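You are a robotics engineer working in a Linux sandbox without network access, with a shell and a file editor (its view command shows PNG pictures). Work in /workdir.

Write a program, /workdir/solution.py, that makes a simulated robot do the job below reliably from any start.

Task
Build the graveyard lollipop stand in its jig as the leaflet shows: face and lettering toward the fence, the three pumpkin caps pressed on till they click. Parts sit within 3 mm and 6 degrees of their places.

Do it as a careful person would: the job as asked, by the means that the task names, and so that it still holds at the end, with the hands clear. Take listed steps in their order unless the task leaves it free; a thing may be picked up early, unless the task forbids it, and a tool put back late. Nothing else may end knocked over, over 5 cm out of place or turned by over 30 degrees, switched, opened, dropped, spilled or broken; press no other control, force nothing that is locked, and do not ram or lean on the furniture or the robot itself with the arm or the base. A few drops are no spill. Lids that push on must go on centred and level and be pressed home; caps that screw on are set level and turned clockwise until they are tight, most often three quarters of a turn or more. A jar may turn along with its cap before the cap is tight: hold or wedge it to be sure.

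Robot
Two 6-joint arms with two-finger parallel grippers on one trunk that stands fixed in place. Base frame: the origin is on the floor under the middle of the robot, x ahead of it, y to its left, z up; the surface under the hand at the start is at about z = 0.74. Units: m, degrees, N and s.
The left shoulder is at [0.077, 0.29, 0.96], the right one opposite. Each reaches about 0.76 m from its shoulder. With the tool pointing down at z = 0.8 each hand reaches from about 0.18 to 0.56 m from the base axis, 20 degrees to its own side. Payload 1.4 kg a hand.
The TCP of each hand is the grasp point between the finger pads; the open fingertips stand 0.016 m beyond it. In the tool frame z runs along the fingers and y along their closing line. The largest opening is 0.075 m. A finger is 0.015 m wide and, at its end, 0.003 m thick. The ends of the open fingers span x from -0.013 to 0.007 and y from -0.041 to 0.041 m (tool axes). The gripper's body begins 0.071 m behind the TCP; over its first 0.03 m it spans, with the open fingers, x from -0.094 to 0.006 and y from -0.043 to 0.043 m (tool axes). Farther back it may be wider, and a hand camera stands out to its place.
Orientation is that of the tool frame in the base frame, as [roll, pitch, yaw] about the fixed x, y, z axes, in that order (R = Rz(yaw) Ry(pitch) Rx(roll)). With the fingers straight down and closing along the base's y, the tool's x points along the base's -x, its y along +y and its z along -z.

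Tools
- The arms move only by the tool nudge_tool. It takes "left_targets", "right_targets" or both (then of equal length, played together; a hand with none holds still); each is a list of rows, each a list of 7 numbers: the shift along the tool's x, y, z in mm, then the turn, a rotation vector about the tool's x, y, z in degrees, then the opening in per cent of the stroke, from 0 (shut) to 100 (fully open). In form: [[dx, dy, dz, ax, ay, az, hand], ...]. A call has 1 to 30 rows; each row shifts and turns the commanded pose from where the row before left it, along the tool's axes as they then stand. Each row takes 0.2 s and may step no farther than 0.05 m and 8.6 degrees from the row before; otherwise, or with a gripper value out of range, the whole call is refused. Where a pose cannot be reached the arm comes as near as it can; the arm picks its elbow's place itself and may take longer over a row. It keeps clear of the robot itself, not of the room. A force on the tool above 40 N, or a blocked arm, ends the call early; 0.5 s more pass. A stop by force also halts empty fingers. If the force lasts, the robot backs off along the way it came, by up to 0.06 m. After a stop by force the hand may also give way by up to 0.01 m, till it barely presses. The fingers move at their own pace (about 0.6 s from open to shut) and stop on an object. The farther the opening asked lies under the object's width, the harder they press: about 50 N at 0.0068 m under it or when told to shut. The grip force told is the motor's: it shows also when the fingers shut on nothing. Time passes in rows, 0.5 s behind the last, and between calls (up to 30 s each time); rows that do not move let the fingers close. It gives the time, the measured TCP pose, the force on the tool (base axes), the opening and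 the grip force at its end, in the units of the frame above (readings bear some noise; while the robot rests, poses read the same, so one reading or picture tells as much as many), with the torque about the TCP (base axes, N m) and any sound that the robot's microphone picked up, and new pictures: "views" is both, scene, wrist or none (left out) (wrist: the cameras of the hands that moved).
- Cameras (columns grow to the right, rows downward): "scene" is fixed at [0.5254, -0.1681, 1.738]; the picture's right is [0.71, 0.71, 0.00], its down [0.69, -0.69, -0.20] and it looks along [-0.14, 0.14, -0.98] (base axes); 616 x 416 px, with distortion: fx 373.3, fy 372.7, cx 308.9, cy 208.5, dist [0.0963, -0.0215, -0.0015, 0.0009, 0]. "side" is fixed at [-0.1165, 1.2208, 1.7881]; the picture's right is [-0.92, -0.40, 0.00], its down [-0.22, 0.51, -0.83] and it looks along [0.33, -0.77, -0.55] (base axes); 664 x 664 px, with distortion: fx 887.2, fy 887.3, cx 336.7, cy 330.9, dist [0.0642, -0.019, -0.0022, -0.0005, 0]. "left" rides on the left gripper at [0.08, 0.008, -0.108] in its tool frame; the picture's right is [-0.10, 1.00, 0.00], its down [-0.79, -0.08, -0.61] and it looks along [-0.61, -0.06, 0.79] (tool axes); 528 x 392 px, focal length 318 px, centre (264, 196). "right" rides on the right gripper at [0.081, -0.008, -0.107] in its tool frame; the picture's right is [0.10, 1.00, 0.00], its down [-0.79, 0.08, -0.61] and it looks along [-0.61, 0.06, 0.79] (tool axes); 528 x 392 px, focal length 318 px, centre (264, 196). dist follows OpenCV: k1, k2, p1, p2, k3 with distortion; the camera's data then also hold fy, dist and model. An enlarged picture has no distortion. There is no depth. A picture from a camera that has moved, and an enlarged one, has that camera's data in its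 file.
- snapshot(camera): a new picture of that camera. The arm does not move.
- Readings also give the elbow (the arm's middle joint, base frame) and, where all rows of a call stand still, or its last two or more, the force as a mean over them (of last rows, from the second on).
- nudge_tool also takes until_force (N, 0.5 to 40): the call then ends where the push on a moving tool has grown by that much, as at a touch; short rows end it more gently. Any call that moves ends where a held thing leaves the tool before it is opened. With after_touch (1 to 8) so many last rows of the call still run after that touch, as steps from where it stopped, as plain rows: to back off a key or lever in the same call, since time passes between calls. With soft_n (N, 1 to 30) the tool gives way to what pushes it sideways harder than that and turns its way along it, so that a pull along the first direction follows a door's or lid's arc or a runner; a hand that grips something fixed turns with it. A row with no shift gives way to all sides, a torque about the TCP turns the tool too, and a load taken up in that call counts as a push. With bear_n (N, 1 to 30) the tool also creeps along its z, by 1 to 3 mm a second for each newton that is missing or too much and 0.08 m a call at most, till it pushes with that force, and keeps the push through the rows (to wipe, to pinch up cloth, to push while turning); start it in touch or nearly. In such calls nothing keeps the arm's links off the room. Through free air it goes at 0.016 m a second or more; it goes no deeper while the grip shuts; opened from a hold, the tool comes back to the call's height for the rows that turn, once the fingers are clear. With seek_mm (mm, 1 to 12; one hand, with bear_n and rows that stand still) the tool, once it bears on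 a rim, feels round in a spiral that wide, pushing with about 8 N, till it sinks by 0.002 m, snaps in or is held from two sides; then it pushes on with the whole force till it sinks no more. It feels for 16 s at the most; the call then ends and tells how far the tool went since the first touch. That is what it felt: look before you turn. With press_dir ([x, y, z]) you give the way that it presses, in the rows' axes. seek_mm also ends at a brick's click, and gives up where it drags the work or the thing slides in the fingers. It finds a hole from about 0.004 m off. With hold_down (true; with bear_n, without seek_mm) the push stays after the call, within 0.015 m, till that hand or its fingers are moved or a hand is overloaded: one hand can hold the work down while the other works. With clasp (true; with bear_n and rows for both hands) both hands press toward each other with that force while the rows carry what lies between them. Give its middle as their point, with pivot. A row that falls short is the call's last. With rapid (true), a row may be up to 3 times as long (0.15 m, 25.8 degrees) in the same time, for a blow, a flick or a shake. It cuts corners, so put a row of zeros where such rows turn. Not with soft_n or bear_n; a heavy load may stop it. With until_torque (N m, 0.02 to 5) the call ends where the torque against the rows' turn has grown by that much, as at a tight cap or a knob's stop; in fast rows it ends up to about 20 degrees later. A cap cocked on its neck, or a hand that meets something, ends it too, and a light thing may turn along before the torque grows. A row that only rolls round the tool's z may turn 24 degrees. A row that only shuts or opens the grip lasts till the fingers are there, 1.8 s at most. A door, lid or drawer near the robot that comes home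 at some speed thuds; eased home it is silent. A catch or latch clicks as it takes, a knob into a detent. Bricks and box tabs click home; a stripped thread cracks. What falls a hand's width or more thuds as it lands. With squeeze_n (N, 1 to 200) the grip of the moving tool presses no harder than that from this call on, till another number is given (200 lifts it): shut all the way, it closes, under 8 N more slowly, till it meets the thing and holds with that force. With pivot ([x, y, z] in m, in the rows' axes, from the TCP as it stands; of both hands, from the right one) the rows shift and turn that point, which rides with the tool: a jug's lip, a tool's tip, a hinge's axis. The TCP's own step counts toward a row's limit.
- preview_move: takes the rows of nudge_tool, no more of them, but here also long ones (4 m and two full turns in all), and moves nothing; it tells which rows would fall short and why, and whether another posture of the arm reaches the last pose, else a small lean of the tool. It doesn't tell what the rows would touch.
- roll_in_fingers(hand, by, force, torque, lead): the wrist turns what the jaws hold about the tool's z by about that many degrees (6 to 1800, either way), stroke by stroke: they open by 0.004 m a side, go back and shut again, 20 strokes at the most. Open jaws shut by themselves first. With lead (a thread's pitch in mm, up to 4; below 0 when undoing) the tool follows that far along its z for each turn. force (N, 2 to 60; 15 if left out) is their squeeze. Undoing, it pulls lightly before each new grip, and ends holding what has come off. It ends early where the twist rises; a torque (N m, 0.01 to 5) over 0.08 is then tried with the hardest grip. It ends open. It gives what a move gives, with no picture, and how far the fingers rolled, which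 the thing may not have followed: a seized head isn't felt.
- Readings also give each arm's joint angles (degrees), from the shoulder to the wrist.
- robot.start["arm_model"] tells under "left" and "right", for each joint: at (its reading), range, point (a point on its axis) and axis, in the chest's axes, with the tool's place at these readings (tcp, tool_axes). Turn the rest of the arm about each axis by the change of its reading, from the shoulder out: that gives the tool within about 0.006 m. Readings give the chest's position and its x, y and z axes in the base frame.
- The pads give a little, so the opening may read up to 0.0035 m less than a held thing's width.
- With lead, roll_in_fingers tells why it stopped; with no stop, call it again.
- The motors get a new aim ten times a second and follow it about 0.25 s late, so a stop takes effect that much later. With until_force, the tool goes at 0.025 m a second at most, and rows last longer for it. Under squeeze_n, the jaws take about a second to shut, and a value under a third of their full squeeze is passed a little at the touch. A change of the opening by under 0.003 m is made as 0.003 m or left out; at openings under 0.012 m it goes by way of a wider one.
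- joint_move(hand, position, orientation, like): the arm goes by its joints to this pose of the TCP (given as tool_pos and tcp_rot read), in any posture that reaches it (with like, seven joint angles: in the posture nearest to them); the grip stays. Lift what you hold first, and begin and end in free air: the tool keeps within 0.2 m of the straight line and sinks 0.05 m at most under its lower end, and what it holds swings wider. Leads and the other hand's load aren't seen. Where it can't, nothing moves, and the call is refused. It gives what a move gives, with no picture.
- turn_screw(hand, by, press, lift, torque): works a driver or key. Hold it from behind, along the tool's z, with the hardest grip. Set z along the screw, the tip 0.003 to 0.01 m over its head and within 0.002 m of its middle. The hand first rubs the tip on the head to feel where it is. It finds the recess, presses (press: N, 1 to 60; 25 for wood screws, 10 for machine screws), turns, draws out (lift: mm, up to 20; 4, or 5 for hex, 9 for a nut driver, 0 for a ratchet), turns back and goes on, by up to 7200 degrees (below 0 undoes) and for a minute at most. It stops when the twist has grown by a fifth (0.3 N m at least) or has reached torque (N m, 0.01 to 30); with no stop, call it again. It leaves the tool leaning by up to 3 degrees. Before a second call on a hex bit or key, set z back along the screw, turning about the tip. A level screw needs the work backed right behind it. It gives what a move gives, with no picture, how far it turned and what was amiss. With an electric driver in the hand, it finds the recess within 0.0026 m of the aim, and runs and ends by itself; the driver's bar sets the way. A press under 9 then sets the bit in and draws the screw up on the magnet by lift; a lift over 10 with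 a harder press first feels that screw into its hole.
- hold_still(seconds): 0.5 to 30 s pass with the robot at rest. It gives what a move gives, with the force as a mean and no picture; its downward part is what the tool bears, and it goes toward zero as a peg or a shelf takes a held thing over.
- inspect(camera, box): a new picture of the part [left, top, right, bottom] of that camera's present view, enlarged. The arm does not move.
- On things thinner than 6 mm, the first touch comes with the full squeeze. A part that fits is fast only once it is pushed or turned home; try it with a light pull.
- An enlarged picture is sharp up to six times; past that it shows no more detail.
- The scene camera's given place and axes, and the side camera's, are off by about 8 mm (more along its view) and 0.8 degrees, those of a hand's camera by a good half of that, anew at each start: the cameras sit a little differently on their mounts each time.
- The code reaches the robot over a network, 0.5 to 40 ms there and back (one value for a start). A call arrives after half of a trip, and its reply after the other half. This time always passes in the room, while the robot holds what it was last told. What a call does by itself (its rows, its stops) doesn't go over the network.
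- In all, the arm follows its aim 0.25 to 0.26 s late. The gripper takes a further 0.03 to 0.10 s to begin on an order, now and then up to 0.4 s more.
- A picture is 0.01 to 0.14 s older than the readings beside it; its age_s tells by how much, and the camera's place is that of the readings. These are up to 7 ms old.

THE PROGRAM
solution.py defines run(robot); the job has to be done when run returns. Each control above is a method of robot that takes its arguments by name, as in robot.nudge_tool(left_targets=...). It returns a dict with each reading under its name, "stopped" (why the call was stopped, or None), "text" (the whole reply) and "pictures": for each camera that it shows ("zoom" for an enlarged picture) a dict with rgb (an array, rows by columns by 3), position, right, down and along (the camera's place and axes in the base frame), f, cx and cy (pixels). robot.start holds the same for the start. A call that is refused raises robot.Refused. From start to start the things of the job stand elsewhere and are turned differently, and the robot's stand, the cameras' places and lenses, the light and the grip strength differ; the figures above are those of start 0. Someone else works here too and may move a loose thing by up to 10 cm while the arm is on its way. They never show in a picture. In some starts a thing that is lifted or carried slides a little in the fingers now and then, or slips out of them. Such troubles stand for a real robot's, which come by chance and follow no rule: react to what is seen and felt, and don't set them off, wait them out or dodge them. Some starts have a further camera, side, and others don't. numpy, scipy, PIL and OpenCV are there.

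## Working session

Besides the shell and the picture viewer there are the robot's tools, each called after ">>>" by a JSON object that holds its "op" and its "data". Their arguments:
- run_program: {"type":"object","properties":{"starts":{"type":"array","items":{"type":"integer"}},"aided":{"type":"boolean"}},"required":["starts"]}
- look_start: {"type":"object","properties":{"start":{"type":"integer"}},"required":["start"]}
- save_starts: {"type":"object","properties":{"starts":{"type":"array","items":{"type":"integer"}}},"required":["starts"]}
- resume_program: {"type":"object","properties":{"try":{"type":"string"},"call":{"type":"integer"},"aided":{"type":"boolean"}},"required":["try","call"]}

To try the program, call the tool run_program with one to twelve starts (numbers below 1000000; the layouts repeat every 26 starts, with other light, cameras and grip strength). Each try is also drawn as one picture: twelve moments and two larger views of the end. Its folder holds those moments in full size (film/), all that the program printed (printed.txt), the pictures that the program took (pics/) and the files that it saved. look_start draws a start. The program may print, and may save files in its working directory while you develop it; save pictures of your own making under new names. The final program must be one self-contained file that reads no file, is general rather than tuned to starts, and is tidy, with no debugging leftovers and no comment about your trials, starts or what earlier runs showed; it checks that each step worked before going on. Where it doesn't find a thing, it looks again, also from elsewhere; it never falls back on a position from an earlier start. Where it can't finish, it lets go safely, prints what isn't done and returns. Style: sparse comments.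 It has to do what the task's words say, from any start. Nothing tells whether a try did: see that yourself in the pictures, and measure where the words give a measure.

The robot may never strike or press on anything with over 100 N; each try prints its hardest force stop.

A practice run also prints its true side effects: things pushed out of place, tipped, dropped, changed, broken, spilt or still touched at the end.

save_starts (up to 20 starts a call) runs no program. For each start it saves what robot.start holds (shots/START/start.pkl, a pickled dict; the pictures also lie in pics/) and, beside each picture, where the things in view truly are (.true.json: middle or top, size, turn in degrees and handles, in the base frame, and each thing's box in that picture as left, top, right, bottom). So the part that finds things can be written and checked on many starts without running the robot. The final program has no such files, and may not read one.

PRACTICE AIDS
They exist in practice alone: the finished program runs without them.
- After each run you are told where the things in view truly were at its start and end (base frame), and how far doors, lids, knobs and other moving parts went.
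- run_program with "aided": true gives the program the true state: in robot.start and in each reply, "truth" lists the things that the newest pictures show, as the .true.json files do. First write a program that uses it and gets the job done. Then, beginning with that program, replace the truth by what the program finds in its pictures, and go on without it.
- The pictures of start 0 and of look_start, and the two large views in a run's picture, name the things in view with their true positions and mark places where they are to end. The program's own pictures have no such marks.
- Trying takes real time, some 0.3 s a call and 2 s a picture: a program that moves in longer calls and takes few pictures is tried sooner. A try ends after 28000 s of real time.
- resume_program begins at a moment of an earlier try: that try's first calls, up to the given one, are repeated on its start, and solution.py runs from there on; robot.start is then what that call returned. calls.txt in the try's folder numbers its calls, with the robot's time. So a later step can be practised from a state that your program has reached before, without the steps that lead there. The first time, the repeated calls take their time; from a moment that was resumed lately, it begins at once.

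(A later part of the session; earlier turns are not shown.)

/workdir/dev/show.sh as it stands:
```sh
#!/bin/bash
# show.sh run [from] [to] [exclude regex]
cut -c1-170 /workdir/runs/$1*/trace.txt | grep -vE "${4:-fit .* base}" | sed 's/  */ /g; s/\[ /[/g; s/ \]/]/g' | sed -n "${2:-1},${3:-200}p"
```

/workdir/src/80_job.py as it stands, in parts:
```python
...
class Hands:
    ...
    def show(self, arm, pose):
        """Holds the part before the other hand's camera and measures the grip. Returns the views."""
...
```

>>> {"op": "run_program", "data": {"starts": [1,2,4,6,7,8]}}

```text
start 1: the program ran to its end; ended at 6639 s after 3047 calls; force stops 2, the hardest at 42 N; side effects: none; picture: runs/030_start1/film.png
truly, at the start (base frame, m): pegged tree half middle [0.452, -0.39, 0.816], turned -87.0 degrees; forked tree half middle [0.52, -0.386, 0.817], turned -87.0 degrees; round gravestone middle [0.314, -0.439, 0.782], turned -87.0 degrees; cross gravestone middle [0.384, -0.434, 0.788], turned -87.0 degrees; pointed gravestone middle [0.31, -0.359, 0.786], turned -87.0 degrees; plywood ghost middle [0.379, -0.355, 0.796], turned -87.0 degrees; fence post middle [0.269, -0.121, 0.768], turned -66.0 degrees; fence post middle [0.603, -0.067, 0.768], turned -179.0 degrees; fence post middle [0.624, -0.156, 0.768], turned 122.0 degrees; fence rail middle [0.349, -0.167, 0.756], turned -76.0 degrees; yellow ball lollipop middle [0.613, 0.104, 0.748], turned -101.0 degrees; purple ball lollipop middle [0.25, 0.193, 0.748], turned 70.0 degrees; red ball lollipop middle [0.337, 0.003, 0.748], turned 98.0 degrees; pumpkin cap middle [0.379, 0.174, 0.771], turned -90.0 degrees; pumpkin cap middle [0.444, 0.174, 0.771], turned -90.0 degrees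; pumpkin cap middle [0.509, 0.174, 0.771], turned -90.0 degrees
truly, at the end (base frame, m): pegged tree half middle [0.521, -0.225, 0.824], turned 90.0 degrees; forked tree half middle [0.521, -0.224, 0.839], turned 0.0 degrees; round gravestone middle [0.5, -0.037, 0.79], turned -90.0 degrees; cross gravestone middle [0.499, -0.095, 0.796], turned -90.0 degrees; pointed gravestone middle [0.499, -0.153, 0.794], turned -90.0 degrees; plywood ghost middle [0.551, -0.153, 0.804], turned -91.0 degrees; fence post middle [0.45, -0.134, 0.781], turned 79.0 degrees; fence post middle [0.449, -0.239, 0.781], turned 104.0 degrees; fence post middle [0.45, -0.029, 0.781], turned 101.0 degrees; fence rail middle [0.45, -0.134, 0.794], turned -90.0 degrees; yellow ball lollipop middle [0.552, -0.024, 0.799], turned 105.0 degrees; purple ball lollipop middle [0.549, -0.058, 0.799], turned 101.0 degrees; red ball lollipop middle [0.552, -0.1, 0.799], turned -15.0 degrees; pumpkin cap middle [0.449, -0.239, 0.811], turned 2.0 degrees; pumpkin cap middle [0.45, -0.134, 0.811], turned -107.0 degrees; pumpkin cap middle [0.151, 0.072, 0.751], turned 119.0 degrees
cap: the left arm was stopped: stopped in row 5 (left hand): the held thing left the tool; the commanded pose is now the measured one
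cap: the cap does not go in
cap: the cap is not where it was
cap: the cap does not go in
cap: the cap does not go in
cap: the cap is not to be made out in the hand
cap: the cap is not to be made out in the hand
cap: the cap is not to be made out in the hand
Not done: cap
calls 3047 real 9147 in calls 7646

start 2: the program ran to its end; ended at 5438 s after 2563 calls; force stops 0; side effects: none; picture: runs/030_start2/film.png
truly, at the start (base frame, m): pegged tree half middle [0.565, -0.381, 0.816], turned -93.0 degrees; forked tree half middle [0.633, -0.384, 0.817], turned -93.0 degrees; round gravestone middle [0.423, -0.414, 0.782], turned -93.0 degrees; cross gravestone middle [0.493, -0.417, 0.788], turned -93.0 degrees; pointed gravestone middle [0.427, -0.334, 0.786], turned -93.0 degrees; plywood ghost middle [0.497, -0.338, 0.796], turned -93.0 degrees; fence post middle [0.638, 0.163, 0.768], turned -25.0 degrees; fence post middle [0.727, 0.242, 0.768], turned 159.0 degrees; fence post middle [0.681, 0.228, 0.768], turned 67.0 degrees; fence rail middle [0.428, -0.106, 0.756], turned -94.0 degrees; yellow ball lollipop middle [0.684, 0.075, 0.748], turned -36.0 degrees; purple ball lollipop middle [0.315, 0.151, 0.748], turned -125.0 degrees; red ball lollipop middle [0.369, -0.221, 0.748], turned -178.0 degrees; pumpkin cap middle [0.429, 0.224, 0.771], turned -90.0 degrees; pumpkin cap middle [0.494, 0.224, 0.771], turned -90.0 degrees; pumpkin cap middle [0.559, 0.224, 0.771], turned -90.0 degrees
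truly, at the end (base frame, m): pegged tree half middle [0.572, -0.175, 0.824], turned 90.0 degrees; forked tree half middle [0.572, -0.175, 0.839], turned -180.0 degrees; round gravestone middle [0.549, 0.013, 0.79], turned -90.0 degrees; cross gravestone middle [0.549, -0.045, 0.796], turned -89.0 degrees; pointed gravestone middle [0.549, -0.103, 0.794], turned -90.0 degrees; plywood ghost middle [0.601, -0.103, 0.804], turned -90.0 degrees; fence post middle [0.499, -0.19, 0.781], turned -147.0 degrees; fence post middle [0.499, 0.02, 0.781], turned 101.0 degrees; fence post middle [0.5, -0.085, 0.781], turned -4.0 degrees; fence rail middle [0.499, -0.085, 0.794], turned -90.0 degrees; yellow ball lollipop middle [0.602, 0.026, 0.799], turned -15.0 degrees; purple ball lollipop middle [0.599, -0.009, 0.799], turned -65.0 degrees; red ball lollipop middle [0.601, -0.049, 0.799], turned 139.0 degrees; pumpkin cap middle [0.5, -0.085, 0.811], turned -174.0 degrees; pumpkin cap middle [0.33, 0.047, 0.75], turned 22.0 degrees; pumpkin cap middle [0.499, -0.19, 0.811], turned 22.0 degrees
purple: the place of the purple is out of reach
red: out of reach
post: no proper hold of the post
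cap: the cap is not where it was
cap: the cap is not where it seemed to be
cap: the cap is not where it was
cap: the cap does not go in
cap: the cap is not where it was
Not done: cap, cap
calls 2563 real 7360 in calls 6021

start 4: the program ran to its end; ended at 7081 s after 3230 calls; force stops 1, the hardest at 50 N; side effects: none; picture: runs/030_start4/film.png
truly, at the start (base frame, m): pegged tree half middle [0.616, -0.364, 0.816], turned -93.0 degrees; forked tree half middle [0.684, -0.367, 0.817], turned -93.0 degrees; round gravestone middle [0.475, -0.397, 0.782], turned -93.0 degrees; cross gravestone middle [0.545, -0.4, 0.788], turned -93.0 degrees; pointed gravestone middle [0.478, -0.317, 0.786], turned -93.0 degrees; plywood ghost middle [0.548, -0.321, 0.796], turned -93.0 degrees; fence post middle [0.42, -0.113, 0.768], turned 100.0 degrees; fence post middle [0.369, -0.055, 0.768], turned -16.0 degrees; fence post middle [0.736, 0.014, 0.768], turned -140.0 degrees; fence rail middle [0.48, -0.094, 0.756], turned -88.0 degrees; yellow ball lollipop middle [0.332, 0.049, 0.748], turned 67.0 degrees; purple ball lollipop middle [0.761, 0.187, 0.748], turned 40.0 degrees; red ball lollipop middle [0.429, 0.037, 0.748], turned -146.0 degrees; pumpkin cap middle [0.479, 0.224, 0.771], turned -90.0 degrees; pumpkin cap middle [0.544, 0.224, 0.771], turned -90.0 degrees; pumpkin cap middle [0.609, 0.224, 0.771], turned -90.0 degrees
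truly, at the end (base frame, m): pegged tree half middle [0.621, -0.175, 0.824], turned -90.0 degrees; forked tree half middle [0.621, -0.176, 0.839], turned -180.0 degrees; round gravestone middle [0.599, 0.013, 0.79], turned -89.0 degrees; cross gravestone middle [0.599, -0.045, 0.796], turned -90.0 degrees; pointed gravestone middle [0.599, -0.103, 0.794], turned -90.0 degrees; plywood ghost middle [0.651, -0.103, 0.804], turned -90.0 degrees; fence post middle [0.549, -0.19, 0.781], turned 10.0 degrees; fence post middle [0.549, 0.02, 0.781], turned -56.0 degrees; fence post middle [0.762, -0.01, 0.748], turned -176.0 degrees; fence rail middle [0.549, -0.084, 0.794], turned -90.0 degrees; yellow ball lollipop middle [0.649, 0.03, 0.799], turned 35.0 degrees; purple ball lollipop middle [0.649, -0.008, 0.799], turned 101.0 degrees; red ball lollipop middle [0.651, -0.046, 0.799], turned 55.0 degrees; pumpkin cap middle [0.556, -0.078, 0.81], turned 126.0 degrees; pumpkin cap middle [0.549, -0.19, 0.811], turned 13.0 degrees; pumpkin cap middle [0.503, -0.064, 0.75], turned 83.0 degrees
post: no proper hold of the post
post: the post is not where it seemed to be
post: no way to take the post
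post: no way to take the post
post: no way to take the post
post: no way to take the post
post: no way to take the post
post: no way to take the post
Not done: cap, cap
calls 3230 real 9415 in calls 7957

start 6: the program ran to its end; ended at 3543 s after 1788 calls; force stops 0; side effects: none; picture: runs/030_start6/film.png
truly, at the start (base frame, m): pegged tree half middle [0.519, -0.308, 0.816], turned -98.0 degrees; forked tree half middle [0.587, -0.318, 0.817], turned -98.0 degrees; round gravestone middle [0.375, -0.329, 0.782], turned -98.0 degrees; cross gravestone middle [0.445, -0.339, 0.788], turned -98.0 degrees; pointed gravestone middle [0.386, -0.25, 0.786], turned -98.0 degrees; plywood ghost middle [0.455, -0.259, 0.796], turned -98.0 degrees; fence post middle [0.606, 0.25, 0.747], turned 84.0 degrees; fence post middle [0.366, 0.03, 0.768], turned 149.0 degrees; fence post middle [0.691, 0.086, 0.768], turned 119.0 degrees; fence rail middle [0.423, -0.035, 0.756], turned -90.0 degrees; yellow ball lollipop middle [0.659, 0.177, 0.748], turned 23.0 degrees; purple ball lollipop middle [0.358, -0.095, 0.748], turned 167.0 degrees; red ball lollipop middle [0.297, 0.093, 0.748], turned 72.0 degrees; pumpkin cap middle [0.4, 0.284, 0.771], turned -92.0 degrees; pumpkin cap middle [0.465, 0.282, 0.771], turned -92.0 degrees; pumpkin cap middle [0.53, 0.279, 0.771], turned -92.0 degrees
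truly, at the end (base frame, m): pegged tree half middle [0.571, -0.125, 0.824], turned 90.0 degrees; forked tree half middle [0.571, -0.126, 0.839], turned 180.0 degrees; round gravestone middle [0.549, 0.063, 0.79], turned -90.0 degrees; cross gravestone middle [0.549, 0.005, 0.796], turned -90.0 degrees; pointed gravestone middle [0.549, -0.053, 0.794], turned -91.0 degrees; plywood ghost middle [0.601, -0.053, 0.804], turned -90.0 degrees; fence post middle [0.499, 0.071, 0.781], turned 79.0 degrees; fence post middle [0.499, -0.14, 0.781], turned 161.0 degrees; fence post middle [0.499, -0.034, 0.781], turned 123.0 degrees; fence rail middle [0.499, -0.035, 0.794], turned -90.0 degrees; yellow ball lollipop middle [0.604, 0.075, 0.799], turned -114.0 degrees; purple ball lollipop middle [0.604, 0.036, 0.799], turned 133.0 degrees; red ball lollipop middle [0.601, 0.002, 0.799], turned 105.0 degrees; pumpkin cap middle [0.499, 0.071, 0.811], turned 27.0 degrees; pumpkin cap middle [0.499, -0.034, 0.811], turned -170.0 degrees; pumpkin cap middle [0.499, -0.14, 0.811], turned -171.0 degrees
red: out of reach
red: the arm fell short
pointed: no free way for the arm
The stand is built.
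calls 1788 real 4022 in calls 3088

start 7: the program ran to its end; ended at 3203 s after 1504 calls; force stops 0; side effects: none; picture: runs/030_start7/film.png
truly, at the start (base frame, m): pegged tree half middle [0.53, -0.331, 0.816], turned -97.0 degrees; forked tree half middle [0.598, -0.339, 0.817], turned -97.0 degrees; round gravestone middle [0.386, -0.353, 0.782], turned -97.0 degrees; cross gravestone middle [0.456, -0.362, 0.788], turned -97.0 degrees; pointed gravestone middle [0.396, -0.274, 0.786], turned -97.0 degrees; plywood ghost middle [0.465, -0.282, 0.796], turned -97.0 degrees; fence post middle [0.6, 0.181, 0.768], turned 179.0 degrees; fence post middle [0.359, 0.124, 0.768], turned 20.0 degrees; fence post middle [0.689, 0.038, 0.768], turned 138.0 degrees; fence rail middle [0.424, -0.083, 0.756], turned -89.0 degrees; yellow ball lollipop middle [0.621, 0.096, 0.748], turned 116.0 degrees; purple ball lollipop middle [0.66, 0.187, 0.748], turned -64.0 degrees; red ball lollipop middle [0.329, 0.037, 0.748], turned 45.0 degrees; pumpkin cap middle [0.429, 0.224, 0.771], turned -90.0 degrees; pumpkin cap middle [0.494, 0.224, 0.771], turned -90.0 degrees; pumpkin cap middle [0.559, 0.224, 0.771], turned -90.0 degrees
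truly, at the end (base frame, m): pegged tree half middle [0.572, -0.175, 0.824], turned -89.0 degrees; forked tree half middle [0.572, -0.176, 0.839], turned 1.0 degrees; round gravestone middle [0.386, -0.353, 0.782], turned -97.0 degrees; cross gravestone middle [0.456, -0.362, 0.788], turned -97.0 degrees; pointed gravestone middle [0.396, -0.274, 0.786], turned -97.0 degrees; plywood ghost middle [0.465, -0.282, 0.796], turned -97.0 degrees; fence post middle [0.629, 0.14, 0.748], turned -5.0 degrees; fence post middle [0.359, 0.124, 0.768], turned 20.0 degrees; fence post middle [0.689, 0.038, 0.768], turned 138.0 degrees; fence rail middle [0.422, -0.083, 0.756], turned -88.0 degrees; yellow ball lollipop middle [0.602, 0.03, 0.799], turned 177.0 degrees; purple ball lollipop middle [0.599, -0.014, 0.799], turned 125.0 degrees; red ball lollipop middle [0.599, -0.046, 0.799], turned 131.0 degrees; pumpkin cap middle [0.429, 0.224, 0.771], turned -90.0 degrees; pumpkin cap middle [0.494, 0.224, 0.771], turned -90.0 degrees; pumpkin cap middle [0.559, 0.224, 0.771], turned -90.0 degrees
red: the red is not to be made out in the hand
red: the red is not to be made out in the hand
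red: the red is not to be made out in the hand
red: the red is not to be made out in the hand
red: the red is not to be made out in the hand
red: the red is not to be made out in the hand
red: the red is not to be made out in the hand
red: the red is not to be made out in the hand
Not done: red, ghost, round, pointed, cross, post, post, post, rail, cap, cap, cap
calls 1504 real 3614 in calls 2622

start 8: the program ran to its end; ended at 3553 s after 1761 calls; force stops 0; side effects: none; picture: runs/030_start8/film.png
truly, at the start (base frame, m): pegged tree half middle [0.551, -0.314, 0.816], turned -100.0 degrees; forked tree half middle [0.618, -0.326, 0.817], turned -100.0 degrees; round gravestone middle [0.406, -0.329, 0.782], turned -100.0 degrees; cross gravestone middle [0.475, -0.341, 0.788], turned -100.0 degrees; pointed gravestone middle [0.42, -0.25, 0.786], turned -100.0 degrees; plywood ghost middle [0.489, -0.262, 0.796], turned -100.0 degrees; fence post middle [0.323, -0.031, 0.768], turned 158.0 degrees; fence post middle [0.372, 0.045, 0.768], turned -68.0 degrees; fence post middle [0.46, 0.081, 0.768], turned 7.0 degrees; fence rail middle [0.443, -0.063, 0.756], turned -73.0 degrees; yellow ball lollipop middle [0.321, 0.185, 0.748], turned 66.0 degrees; purple ball lollipop middle [0.717, -0.001, 0.748], turned 161.0 degrees; red ball lollipop middle [0.716, 0.126, 0.748], turned -172.0 degrees; pumpkin cap middle [0.479, 0.274, 0.771], turned -90.0 degrees; pumpkin cap middle [0.544, 0.274, 0.771], turned -90.0 degrees; pumpkin cap middle [0.609, 0.274, 0.771], turned -90.0 degrees
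truly, at the end (base frame, m): pegged tree half middle [0.621, -0.125, 0.824], turned -88.0 degrees; forked tree half middle [0.621, -0.125, 0.839], turned 1.0 degrees; round gravestone middle [0.599, 0.063, 0.79], turned -90.0 degrees; cross gravestone middle [0.599, 0.004, 0.796], turned -90.0 degrees; pointed gravestone middle [0.599, -0.053, 0.794], turned -90.0 degrees; plywood ghost middle [0.651, -0.053, 0.804], turned -90.0 degrees; fence post middle [0.55, -0.141, 0.781], turned 58.0 degrees; fence post middle [0.549, 0.069, 0.781], turned -123.0 degrees; fence post middle [0.549, -0.035, 0.781], turned -11.0 degrees; fence rail middle [0.549, -0.036, 0.794], turned -90.0 degrees; yellow ball lollipop middle [0.654, 0.079, 0.799], turned 51.0 degrees; purple ball lollipop middle [0.651, 0.036, 0.799], turned 123.0 degrees; red ball lollipop middle [0.651, 0.001, 0.799], turned 119.0 degrees; pumpkin cap middle [0.549, -0.035, 0.811], turned -106.0 degrees; pumpkin cap middle [0.549, 0.069, 0.811], turned 92.0 degrees; pumpkin cap middle [0.55, -0.141, 0.811], turned 24.0 degrees
The stand is built.
calls 1761 real 3858 in calls 3095
```

```bash
cd /workdir && cp solution.py dev/solution_030.py
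dev/show.sh 030_start2 1 3000 "fit .*base|find |survey|checkpoint|let_go|examine|shut" | awk '/STEP 13 /{p=1} p' | sed 's/F \[[^]]*\]//' | grep -v "^ fit" | cut -c1-100 | awk '/STEP 14/{p=1} p' | head -64
```

```text
 STEP 14 cap
 result 319.1 [-17.4 322.7 -19.1 83.9 121. -28.2]  w 75.0 
 [1982] pick left cap w24 play 14 tilt 27 at [-1. 0. 5.]
 [1995] set_down left
 down 0 [0.4 1.1 2.3 -0.1 -0.3 0.2]  w 21.7 
 [2010] seek 
 result 325.1 [-76.5 313.4 -38. -0.8 -2.1 0.9]  w 74.4 
 [2039] pick left cap w24 play 14 tilt 32 at [0. -0. 12.]
 [2051] insert left tilt 30 at [-0. -0. 12.]
 hover [3.6 -2.6 26.7] [3.6 -2.6 26.7 -2. 2.4 -1.2]  w 21.7 
 hover [-0.1 2.3 12.4] [-0.1 2.3 12.4 0.3 -0.7 0.4]  w 21.7 
 hover [-0.2 -1. 12.7] [-0.2 -1. 12.7 -0.2 0.2 -0.1]  w 21.7 
 lower 3.7 [3.4 2.8 10.2 0.6 -0.7 -0.2]  w 21.7 
 lower 1.2 [4.4 2.3 10.1 0.7 -0.9 -0.2]  w 21.7 
 circle 10.1 [0.2 -0.8 8.7 -0.2 0.3 0.]  w 21.7 
 lower -0.3 [0.6 -0.1 3.2 0.2 0. -0.2]  w 21.7 
 push 10 [484.1 -79.3 816.1]  w 21.7 
 push 17 [481.9 -77.8 812.1]  w 21.7 CLICK
cap: the cap is not where it was
 [2098] recover 
 result 203.3 [-179.6 87.5 -40. 4.8 146.3 -2.5]  w 33.5 
 [2117] pick left cap w24 play 28 tilt 0 at [0. -1. 6.]
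cap: the cap is not where it was
 [2124] recover 
 result 203.7 [-179.3 90.7 -40.5 46. 137.7 -15.6]  w 74.4 
 [2141] pick right cap w24 play 23 tilt 0 at [-3. -1. 8.]
 [2154] present right
 [2162] set_down right
 down 0 [-0.7 0.9 -1.3 -0.2 -0. 0.]  w 21.7 
 result 211.8 [-188.9 -67.1 -40.4 -143.1 69.8 44.8]  w 74.4 
 [2186] pick left cap w24 play 14 tilt 15 at [-3. 0. 6.]
cap: the cap is not where it was
 [2193] recover 
 result 208.7 [-190.8 -61.6 -58. -1.6 -0.3 -0.1]  w 74.4 
 [2211] pick right cap w24 play 14 tilt 11 at [-0. 0. 16.]
 [2223] insert right tilt 13 at [-0. 0. 16.]
 hover [-1.6 -0.4 25.4] [-1.6 -0.4 25.4 0.6 1. 0.1]  w 22.6 
 hover [0.4 -2.2 20.2] [0.4 -2.2 20.2 -3.5 -1.9 2.2]  w 21.7 
 hover [0.6 -2.5 20.2] [0.6 -2.5 20.2 -0.6 -2.3 -0.1]  w 21.7 
 hover [0.2 -1.5 20.2] [0.2 -1.5 20.2 -0.6 -0.1 0.]  w 21.7 
 hover [-0.3 -2. 20.] [-0.3 -2. 20. -1.4 -0.5 -0.3]  w 21.4 
 lower 8.3 [-1.2 -0.6 16.1 -0.1 0.4 -0.]  w 21.7 
 circle 16.1 [-1.2 -0.2 16.5 0.3 0.3 0.1]  w 21.7 
 lower 7.5 [-1.1 -0.2 15.9 -0.1 0.5 -0.]  w 21.7 
 circle 15.9 [-1.1 -0.2 16.2 0.1 0.2 -0.]  w 21.7 
 hover [-0.9 -0.8 19.8] [-0.9 -0.8 19.8 -6.6 -4.1 0.1]  w 21.7 
 [2296] insert right tilt 2 at [-1. -2. 8.]
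 hover [-1.4 1. 20.3] [-1.4 1. 20.3 -0.7 -0.5 -4.5]  w 21.7 
 hover [-1.5 0.8 20.2] [-1.5 0.8 20.2 -0.4 0. 0.]  w 21.7 
 hover [-3.2 3.1 19.4] [-3.2 3.1 19.4 3.1 1.5 -1.3]  w 21.7 
 [2331] insert right tilt 2 at [7. -4. 1.]
 [2339] insert right tilt 3 at [0. -0. 1.]
 hover [2.5 -4.9 21.2] [2.5 -4.9 21.2 -3.3 -1.2 0.3]  w 21.7 
 [2356] insert right tilt 13 at [-4. 1. 16.]
cap: the arm fell short
 [2360] recover 
 [2361] insert right tilt 13 at [-4. 1. 16.]
 hover [2.8 -6.3 5.8] [2.8 -6.3 5.8 -1.5 -3.4 -0.8]  w 21.7 
 hover [2.8 -2.9 3.7] [2.8 -2.9 3.7 3.4 0.3 -0.7]  w 21.7 
 [2388] insert right tilt 15 at [1. -1. 7.]
 hover [4.3 18.1 25.3] [4.3 18.1 25.3 1.8 2.2 -1.6]  w 21.7 
 [2405] set_down right
cap: the arm fell short
 [2409] recover 
```

```bash
cd /workdir && grep -n -A22 "def revolve\|'cap'" src/20_shapes.py | grep -v "^--" | cut -c1-190 | sed -n 1,40p; dev/show.sh 030_start2 1 3000 "fit .*base|find |survey|checkpoint|let_go|examine|shut" | awk '/STEP 13 /{p=1} /STEP 14/{exit} p' | sed 's/F \[[^]]*\]//; s/ z \[.*//' | cut -c1-100 | awk '/fit/{printf "%s:%s:%s ",$2,substr($3,1,1),$5; next} {print}' | head -40
```

```text
140:    'cap': Shape([('orange', lathe([(9, 0), (12, 4.5), (12, 13), (9, 17.5)], 16)),
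141-                  ('green', lathe([(2.5, 17.5), (2.3, 23)], 12))]),
142-    'rack': Shape([('pine', block((-135.5, 135.5), (-75, 75), (-19.5, 0)))], floor=-1),
143-    'tray': Shape([('pine', block((-92.5, 92.5), (-75, 75), (-19.5, 0)))],
144-                  [ring(x, y, 0, r, 12) for x in (-67.5, -2.5, 62.5) for y, r in ((0, 5.2), (-54, 2.4))], floor=-1),
145-    'blocks': Shape([('pine', block((-20, 20), (y - 6, y + 6), (-11.5, 0))) for y in (-71, 71)]),
146-    'leaflet': Shape([('paper', block((0, 3), (-208, 208), (0, 304)))]),
147-}
148-
149-# The finger on the tool's +y side, shut.
150-FINGER = Shape(made_of('black', [
151-    [(-5, 0, 16), (6, 0, 16), (-4, 3, 16), (6, 3, 16), (-33, 0, -13), (6, 0, -13), (-30, 9.5, -13), (6, 9.5, -13)],
152-    [(-33, 0, -13), (6, 0, -13), (-30, 9.5, -13), (6, 9.5, -13), (-60, 1, -40), (6, 1, -40), (-60, 19, -40), (6, 19, -40)],
153-    [(-60, 1, -40), (6, 1, -40), (-60, 19, -40), (6, 19, -40)] + block((-94, 6), (2, 27), (-68, -53))]))
154-PALM = Shape(made_of('black', [block((-94, 6), (-43, 43), (-87, -63)), block((-94, -16), (-28, 28), (-200, -87)),
155-                               block((-16, 100), (-18, 18), (-134, -116))]))
156-
157-
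 STEP 13 cap
412:c:0.47 413:c:0.46 414:c:0.45 415:c:0.51 416:c:0.42  result 431.8 [-85.2 419.3 -18.7 -40.1 139.6 10.8]  w 74.4 
 [1658] pick left cap w24 play 14 tilt 45 at [1. -0. 5.]
417:c:0.55 418:c:0.48 cap: the cap is not where it was
 [1662] recover 
420:c:0.42 421:c:0.34 422:c:0.36 423:c:0.43 424:c:0.37 cap: the cap is not where it seemed to be
 [1679] recover 
426:c:0.78 427:c:0.69 428:c:0.59 429:c:0.60 430:c:0.75  result 424.3 [53.6 412.4 -19.4 -79.5 124.7 27.2]  w 74.4 
 [1696] pick left cap w24 play 30 tilt 0 at [-2. 1. 7.]
431:c:0.55 432:c:0.56  [1708] present left
433:c:0.45 434:c:0.53 435:c:0.55 436:c:0.53  [1718] hand_over to right w24 tilt 0 at [0. -0. 4.] gap 4.9
437:c:0.43 438:c:0.45 439:c:0.48 440:c:0.50  [1727] hand_over to right w24 tilt 0 at [0. 0. 12.] gap 6.2
441:c:0.48 442:c:0.52 443:c:0.55 444:c:0.33  [1737] set_down left
 down 0 [1.3 -0.7 0.9 0.1 0.1 0.]  w 21.7 
446:c:0.73 447:c:0.64 448:c:0.68 449:c:0.61 450:c:0.74  result 217.2 [-167.2 113.6 -40.6 -142. 70.7 44.1]  w 33.8 
 [1761] pick left cap w24 play 14 tilt 5 at [-3. 0. 6.]
451:c:0.44 452:c:0.35 cap: the cap is not where it was
 [1769] recover 
454:c:0.72 455:c:0.60 456:c:0.64 457:c:0.60 458:c:0.64  result 216.1 [-170.8 119. -57.8 1.5 -1.2 1.1]  w 75.0 
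 [1786] pick right cap w24 play 14 tilt 2 at [0. 0. 12.]
459:c:0.64 460:c:0.66  [1797] insert right tilt 2 at [0. 0. 12.]
463:p:0.48 464:c:0.46 465:c:0.49 466:c:0.49 467:c:0.50  hover [-3.1 -0.1 29.5] [-3.1 -0.1 29.5 -0.7 -0.9 0.5]  w 21.7 
470:p:0.50 471:c:0.54 472:c:0.51 473:c:0.51 474:c:0.52  hover [-2.8 5.1 15.6] [-2.8 5.1 15.6 -3. -0.7 0.6]  w 21.7 
477:p:0.58 478:c:0.47 479:c:0.48 480:c:0.48 481:c:0.48  hover [0.5 0.5 16.6] [0.5 0.5 16.6 -0.5 0.8 0.7]  w 21.7 
 lower 7.6 [-4.1 3.3 14.8 0.5 1.2 -0.3]  w 21.7 
 circle 14.8 [-0.7 1.4 15.6 0.2 0. -0.2]  w 21.7 
 lower 6.6 [-4.7 4.1 15. 0.5 1.3 -0.3]  w 21.7 
 circle 15.0 [-0.2 1. 15.6 0.2 0.2 -0.2]  w 21.7 
484:p:0.73 485:c:0.51 486:c:0.51 487:c:0.51 488:c:0.51  hover [1.4 -0.4 15.9] [1.4 -0.4 15.9 0.4 1.4 0.5]  w 21.7 
491:p:0.55 492:c:0.52 493:c:0.52 494:c:0.53 495:c:0.52  hover [0. 1.1 15.8] [0. 1.1 15.8 -2.2 -0.9 -0.2]  w 21.7 
 lower 6.8 [-4. 2.8 14.9 0.4 1.1 0.]  w 21.7 
 circle 14.9 [0. 0.3 15.9 -0. 0.2 0.]  w 21.7 
 lower 6.9 [-3.4 2.1 15.4 0.2 1. 0.]  w 21.7 
 circle 15.4 [0.7 -0.6 15.8 -0.2 -0. 0.1]  w 21.7 
498:p:0.67 499:c:0.50 500:c:0.50 501:c:0.49 502:c:0.49  hover [1.2 -0.2 16.] [1.2 -0.2 16. -0. 0.8 0.1]  w 21.7 
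 lower 7.0 [-3.4 1.9 15.5 0.4 0.9 -0.1]  w 21.7 
 circle 15.5 [0.4 -1.1 15.6 0.1 -0. 0.]  w 21.7 
 lower 6.6 [-3.8 2. 15.7 0.6 1. -0.]  w 21.7 
 circle 15.7 [0.5 -0.6 15.7 0.1 -0.2 0.]  w 21.7 
505:p:0.61 506:c:0.51 507:c:0.53 508:c:0.51 509:c:0.50  hover [0.3 -0.3 16.2] [0.3 -0.3 16.2 0.4 0.3 -0.2]  w 21.7 
```

```bash
cd /workdir && python3 -c "
import cv2,numpy as np
def t(k,r,c): return cv2.imread('runs/030_start2/fit_%s_cap.jpg'%k)[r*392:(r+1)*392,c*528:(c+1)*528][:,68:460]
I=[t(412,1,0),t(412,1,1),t(431,1,0),t(454,1,0),t(454,1,1),t(459,1,0),t(485,1,0),t(485,1,1)]
cv2.imwrite('/tmp/m0.png',np.vstack([np.hstack(I[:4]),np.hstack(I[4:])]))"
```

```text
(no output)
```

View /tmp/m0.png

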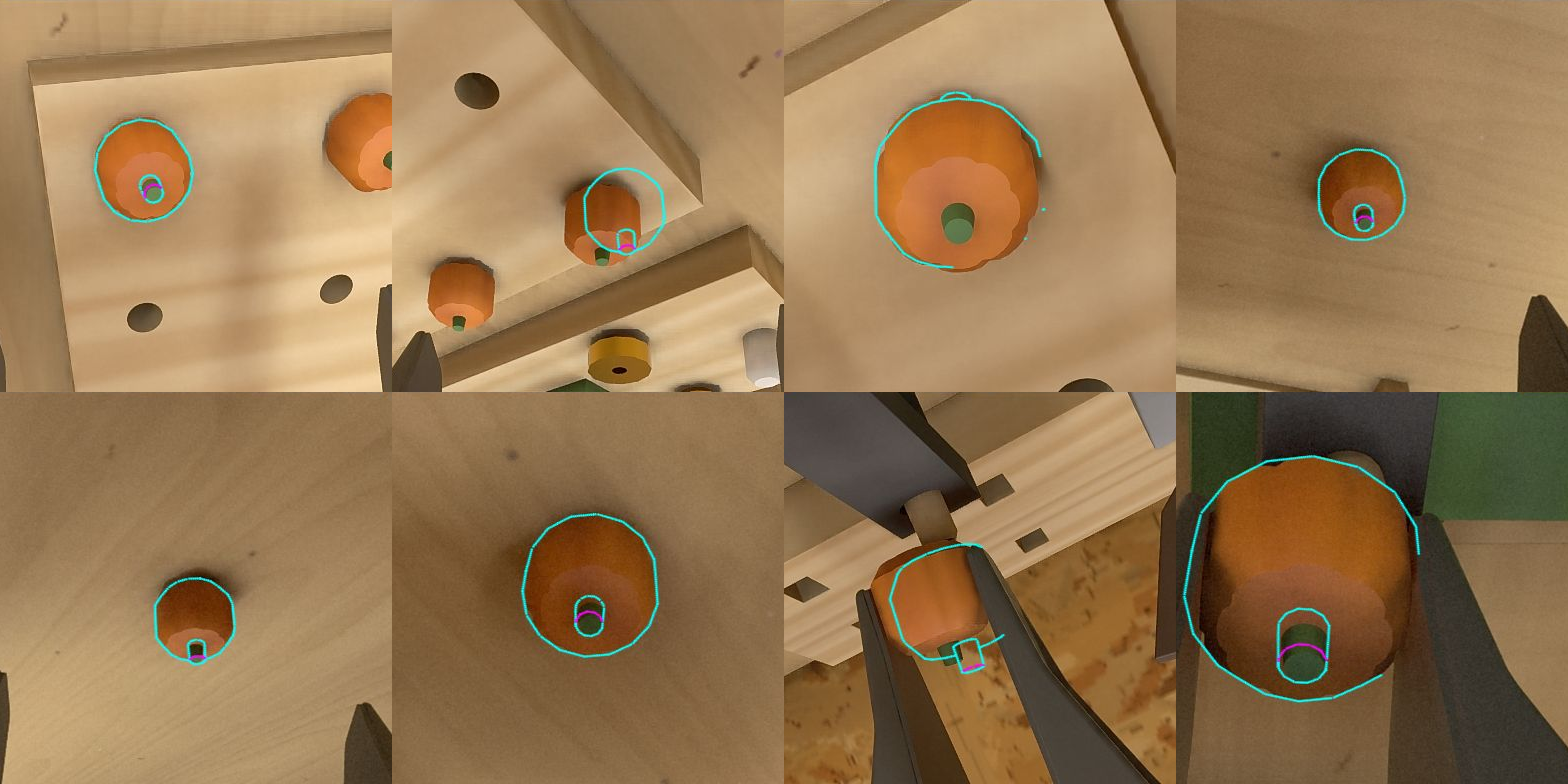

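```bash
cd /workdir && cat > dev/brief.sh <<'E'
#!/bin/bash
# brief.sh run fromRegex toRegex : compact trace
/workdir/dev/show.sh $1 1 9000 "fit .*base|find |survey|checkpoint|let_go|shut|push|${4:-xxx}" | awk -v a="$2" -v b="$3" '$0~a{p=1} p&&$0~b{exit} p' | sed 's/F \[[^]]*\]//; s/ z \[.*//; s/hover \[[^]]*\]/hov/' | cut -c1-100 | awk '/ fit /{printf "%s:%s%s ",$2,substr($3,1,2),substr($5,2); next} {print}'
E
chmod +x dev/brief.sh; dev/brief.sh 030_start4 "STEP 10" "STEP 12" "lower|recover|no way" | head -40; echo; dev/brief.sh 030_start7 "STEP 4" "Not done" "lower|recover" | head -22
```

```text
 STEP 10 post
 [1479] examine post [-232. 30. -3.] tilt 0
353:po.89 354:po.89 355:po.27 356:po.28 357:po.24  result 186.5 [-183.2 31.9 -13.9 -0.1 0.1 16.8]  w 75.0 
 [1489] pick right post w15 play 14 tilt 50 at [0. 0. 17.]
358:po.89 359:po.89  [1500] insert right tilt 50 at [0. 0. 17.]
362:po.73 363:po.73  hov [-0.6 -2.3 27.4 0.9 0.8 0.2]  w 13.4 
366:po.76  hov [-0.6 -1.4 17. -1.2 0. -0.1]  w 13.4 
369:po.78  hov [-0.3 -1.4 17. 0. -0.1 -0.3]  w 13.4 
372:po.76  hov [-0.2 -1.2 18.1 0.5 -0.2 -0.5]  w 13.4 
 circle 13.8 [-0.2 0.1 12.6 -0.1 0.2 -0.]  w 13.4 
375:po.91  result 0.4 [0.3 0.3 0.1 -0.1 -0.3 -45.5]  w 75.0 
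 STEP 11 post
 [1562] examine post [163. 75. -20.] tilt 90
377:po.80 378:po.79 379:po.67 380:po.56 381:po.80  result 219.2 [215.7 -42.1 -19.8 -72.4 66.9 71.8]  w 75.0 
 [1581] examine post [163. 74. -20.] tilt 90
383:po.78 384:po.65 385:po.77 386:po.55 387:po.40  result 218.2 [214.7 -42.6 -19.6 -72.8 66. 71.5]  w 75.0 
 [1600] examine post [162. 73. -20.] tilt 90
389:po.61 390:po.60 391:po.53 392:po.54 393:po.65  result 222.7 [216.4 -44.5 -17.1 -65.3 75.2 62.6]  w 75.0 
 [1619] examine post [-55. 0. 25.] tilt 0
395:po.73 396:po.72 397:po.34 398:po.33 399:po.34  result 105.5 [-2.5 -105.5 6.6 -1.1 -0.8 16.]  w 75.0 
 [1629] pick right post w15 play 14 tilt 61 at [0. 0. 17.]
400:po.92 401:po.90  [1641] insert right tilt 60 at [-1. 0. 16.]
404:po.74  hov [0.4 -1.7 28.9 0.7 0.3 -0.9]  w 13.7 
407:po.74  hov [-0. -0.6 18.6 -0.6 -0.3 0.7]  w 13.7 
410:po.93  result 0.4 [0.3 0.1 0.1 -0.2 -0. 29.7]  w 75.0 

 STEP 4 red
 [828] examine red [-194. 96. -15.] tilt 83
194:re.82 195:re.82 196:re.47 197:re.40 198:re.52  result 290.2 [-309.5 121.3 -5.8 32.6 78. -33.8]  w 74.9 
 [837] pick right red w26 play 14 tilt 13 at [-4. 1. 91.]
199:re.76 200:re.78  [851] insert right tilt 72 at [-4. 1. 91.]
203:re.62 204:re.62 205:re.63  hov [-7. -5.8 31.7 -3.8 3. -0.2]  w 25.7 
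208:re.50 209:re.60 210:re.58  hov [17.9 12.1 25.3 3.8 -8.2 8.5]  w 25.7 
213:re.53 214:re.69  hov [9.5 -3.5 25.9 -0.3 -6.7 -1.4]  w 25.6 
217:re.59 218:re.61 219:re.61  hov [11.4 -0.1 23.6 -0.3 -6. -0.2]  w 25.6 
222:re.58 223:re.55 224:re.56  hov [11.1 0.4 27.3 -0.4 -5.3 0.7]  w 25.6 
 circle 11.9 [-0.9 0.2 11.5 0.1 0.3 -0.]  w 25.6 
 circle 11.7 [-1.8 0.9 10.3 0.2 0.5 0.]  w 25.6 
227:re.54 228:re.45 229:re.59  hov [10.9 -0.2 19. -0. -5.1 5.8]  w 25.6 
232:re.54 233:re.58 234:re.40 235:re.39  hov [10.7 0.3 24.6 -0.3 -4.8 0.3]  w 25.6 
238:re.56 239:re.62 240:re.58  hov [10.7 -0.4 19. -0.4 -4.6 4.1]  w 25.4 
243:re.57 244:re.59 245:re.55  hov [9.5 -1.7 25. -0.6 -4.4 0.1]  w 25.4 
248:re.54 249:re.57 250:re.60  [953] insert right tilt 28 at [-22. 7. 121.]
253:re.35 254:re.43 255:re.55 256:re.39  hov [29.9 -10.3 13.4 -1.8 -3.9 10.6]  w 25.4 
259:re.29 260:re.45 261:re.49 262:re.51  hov [29.1 -12.1 4.9 -2.1 -4.2 4.4]  w 25.4 
265:re.40 266:re.57 267:re.43  hov [37.3 1.1 25.3 1.3 -7. 3.1]  w 25.4 
270:re.38 271:re.64 272:re.61  [990] insert right tilt 25 at [-78. 47. 185.]
275:re.32 276:re.56 277:re.44 278:re.34  hov [33.3 -16. 43.3 -2.8 -8. -0.3]  w 25.4 
```

```bash
cd /workdir && ls src dev runs && wc -l src/*.py && cat build.sh
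```

```text
dev:
aid.py
body.py
brief.sh
cal0.py
cal1.py
cal2.py
cal_s0.py
e10.py
e5.py
e6.py
e7.py
e8.py
e9.py
edges.py
exp1.py
exp2.py
exp3.py
exp4.py
harness.py
holders_0.pkl
holders_1.pkl
holders_10.pkl
holders_11.pkl
holders_13.pkl
holders_14.pkl
holders_2.pkl
holders_3.pkl
holders_4.pkl
holders_5.pkl
holders_6.pkl
holders_7.pkl
holders_8.pkl
kin.py
lag.py
layouts.pkl
lib.py
log.py
mini.py
mont.py
off.py
rect.py
resume.py
resume.txt
show.sh
solution_027.py
solution_030.py
sub.py
sv.py
t1.py
t10.py
t11.py
t12.py
t13.py
t14.py
t15.py
t16.py
t17.py
t2.py
t3.py
t4.py
t5.py
t6.py
t7.py
t8.py
t9.py
trace.py

runs:
002_start0
004_start3
005_start3
006_start0
007_start0
008_start0
009_start0
010_start0
010_start10
010_start4
011_start0
011_start10
011_start4
012_start0
013_start0
014_start0
015_start0
016_start0
017_start0
018_start0
019_start0
020_start0
021_start0
022_start6
023_start0
023_start1
023_start10
023_start11
023_start13
023_start14
023_start2
023_start3
023_start4
023_start5
023_start7
023_start8
024_start0
025_start0
026_start0
027_start0
027_start3
028_start1
028_start2
028_start3
028_start4
028_start6
028_start7
029_start3
030_start1
030_start2
030_start4
030_start6
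030_start7
030_start8

src:
10_geom.py
20_shapes.py
30_vision.py
40_room.py
50_rig.py
55_calibrate.py
60_bench.py
65_survey.py
70_plan.py
80_job.py
90_run.py
   227 src/10_geom.py
   157 src/20_shapes.py
   302 src/30_vision.py
   107 src/40_room.py
   412 src/50_rig.py
    69 src/55_calibrate.py
    45 src/60_bench.py
   212 src/65_survey.py
   308 src/70_plan.py
   405 src/80_job.py
   308 src/90_run.py
  2552 total
#!/bin/bash
# build.sh [dev files...]: concatenates the sources (and dev files) into solution.py
cd /workdir; cat src/[0-9]*.py "$@" > solution.py; python3 -m py_compile solution.py && wc -l solution.py
```

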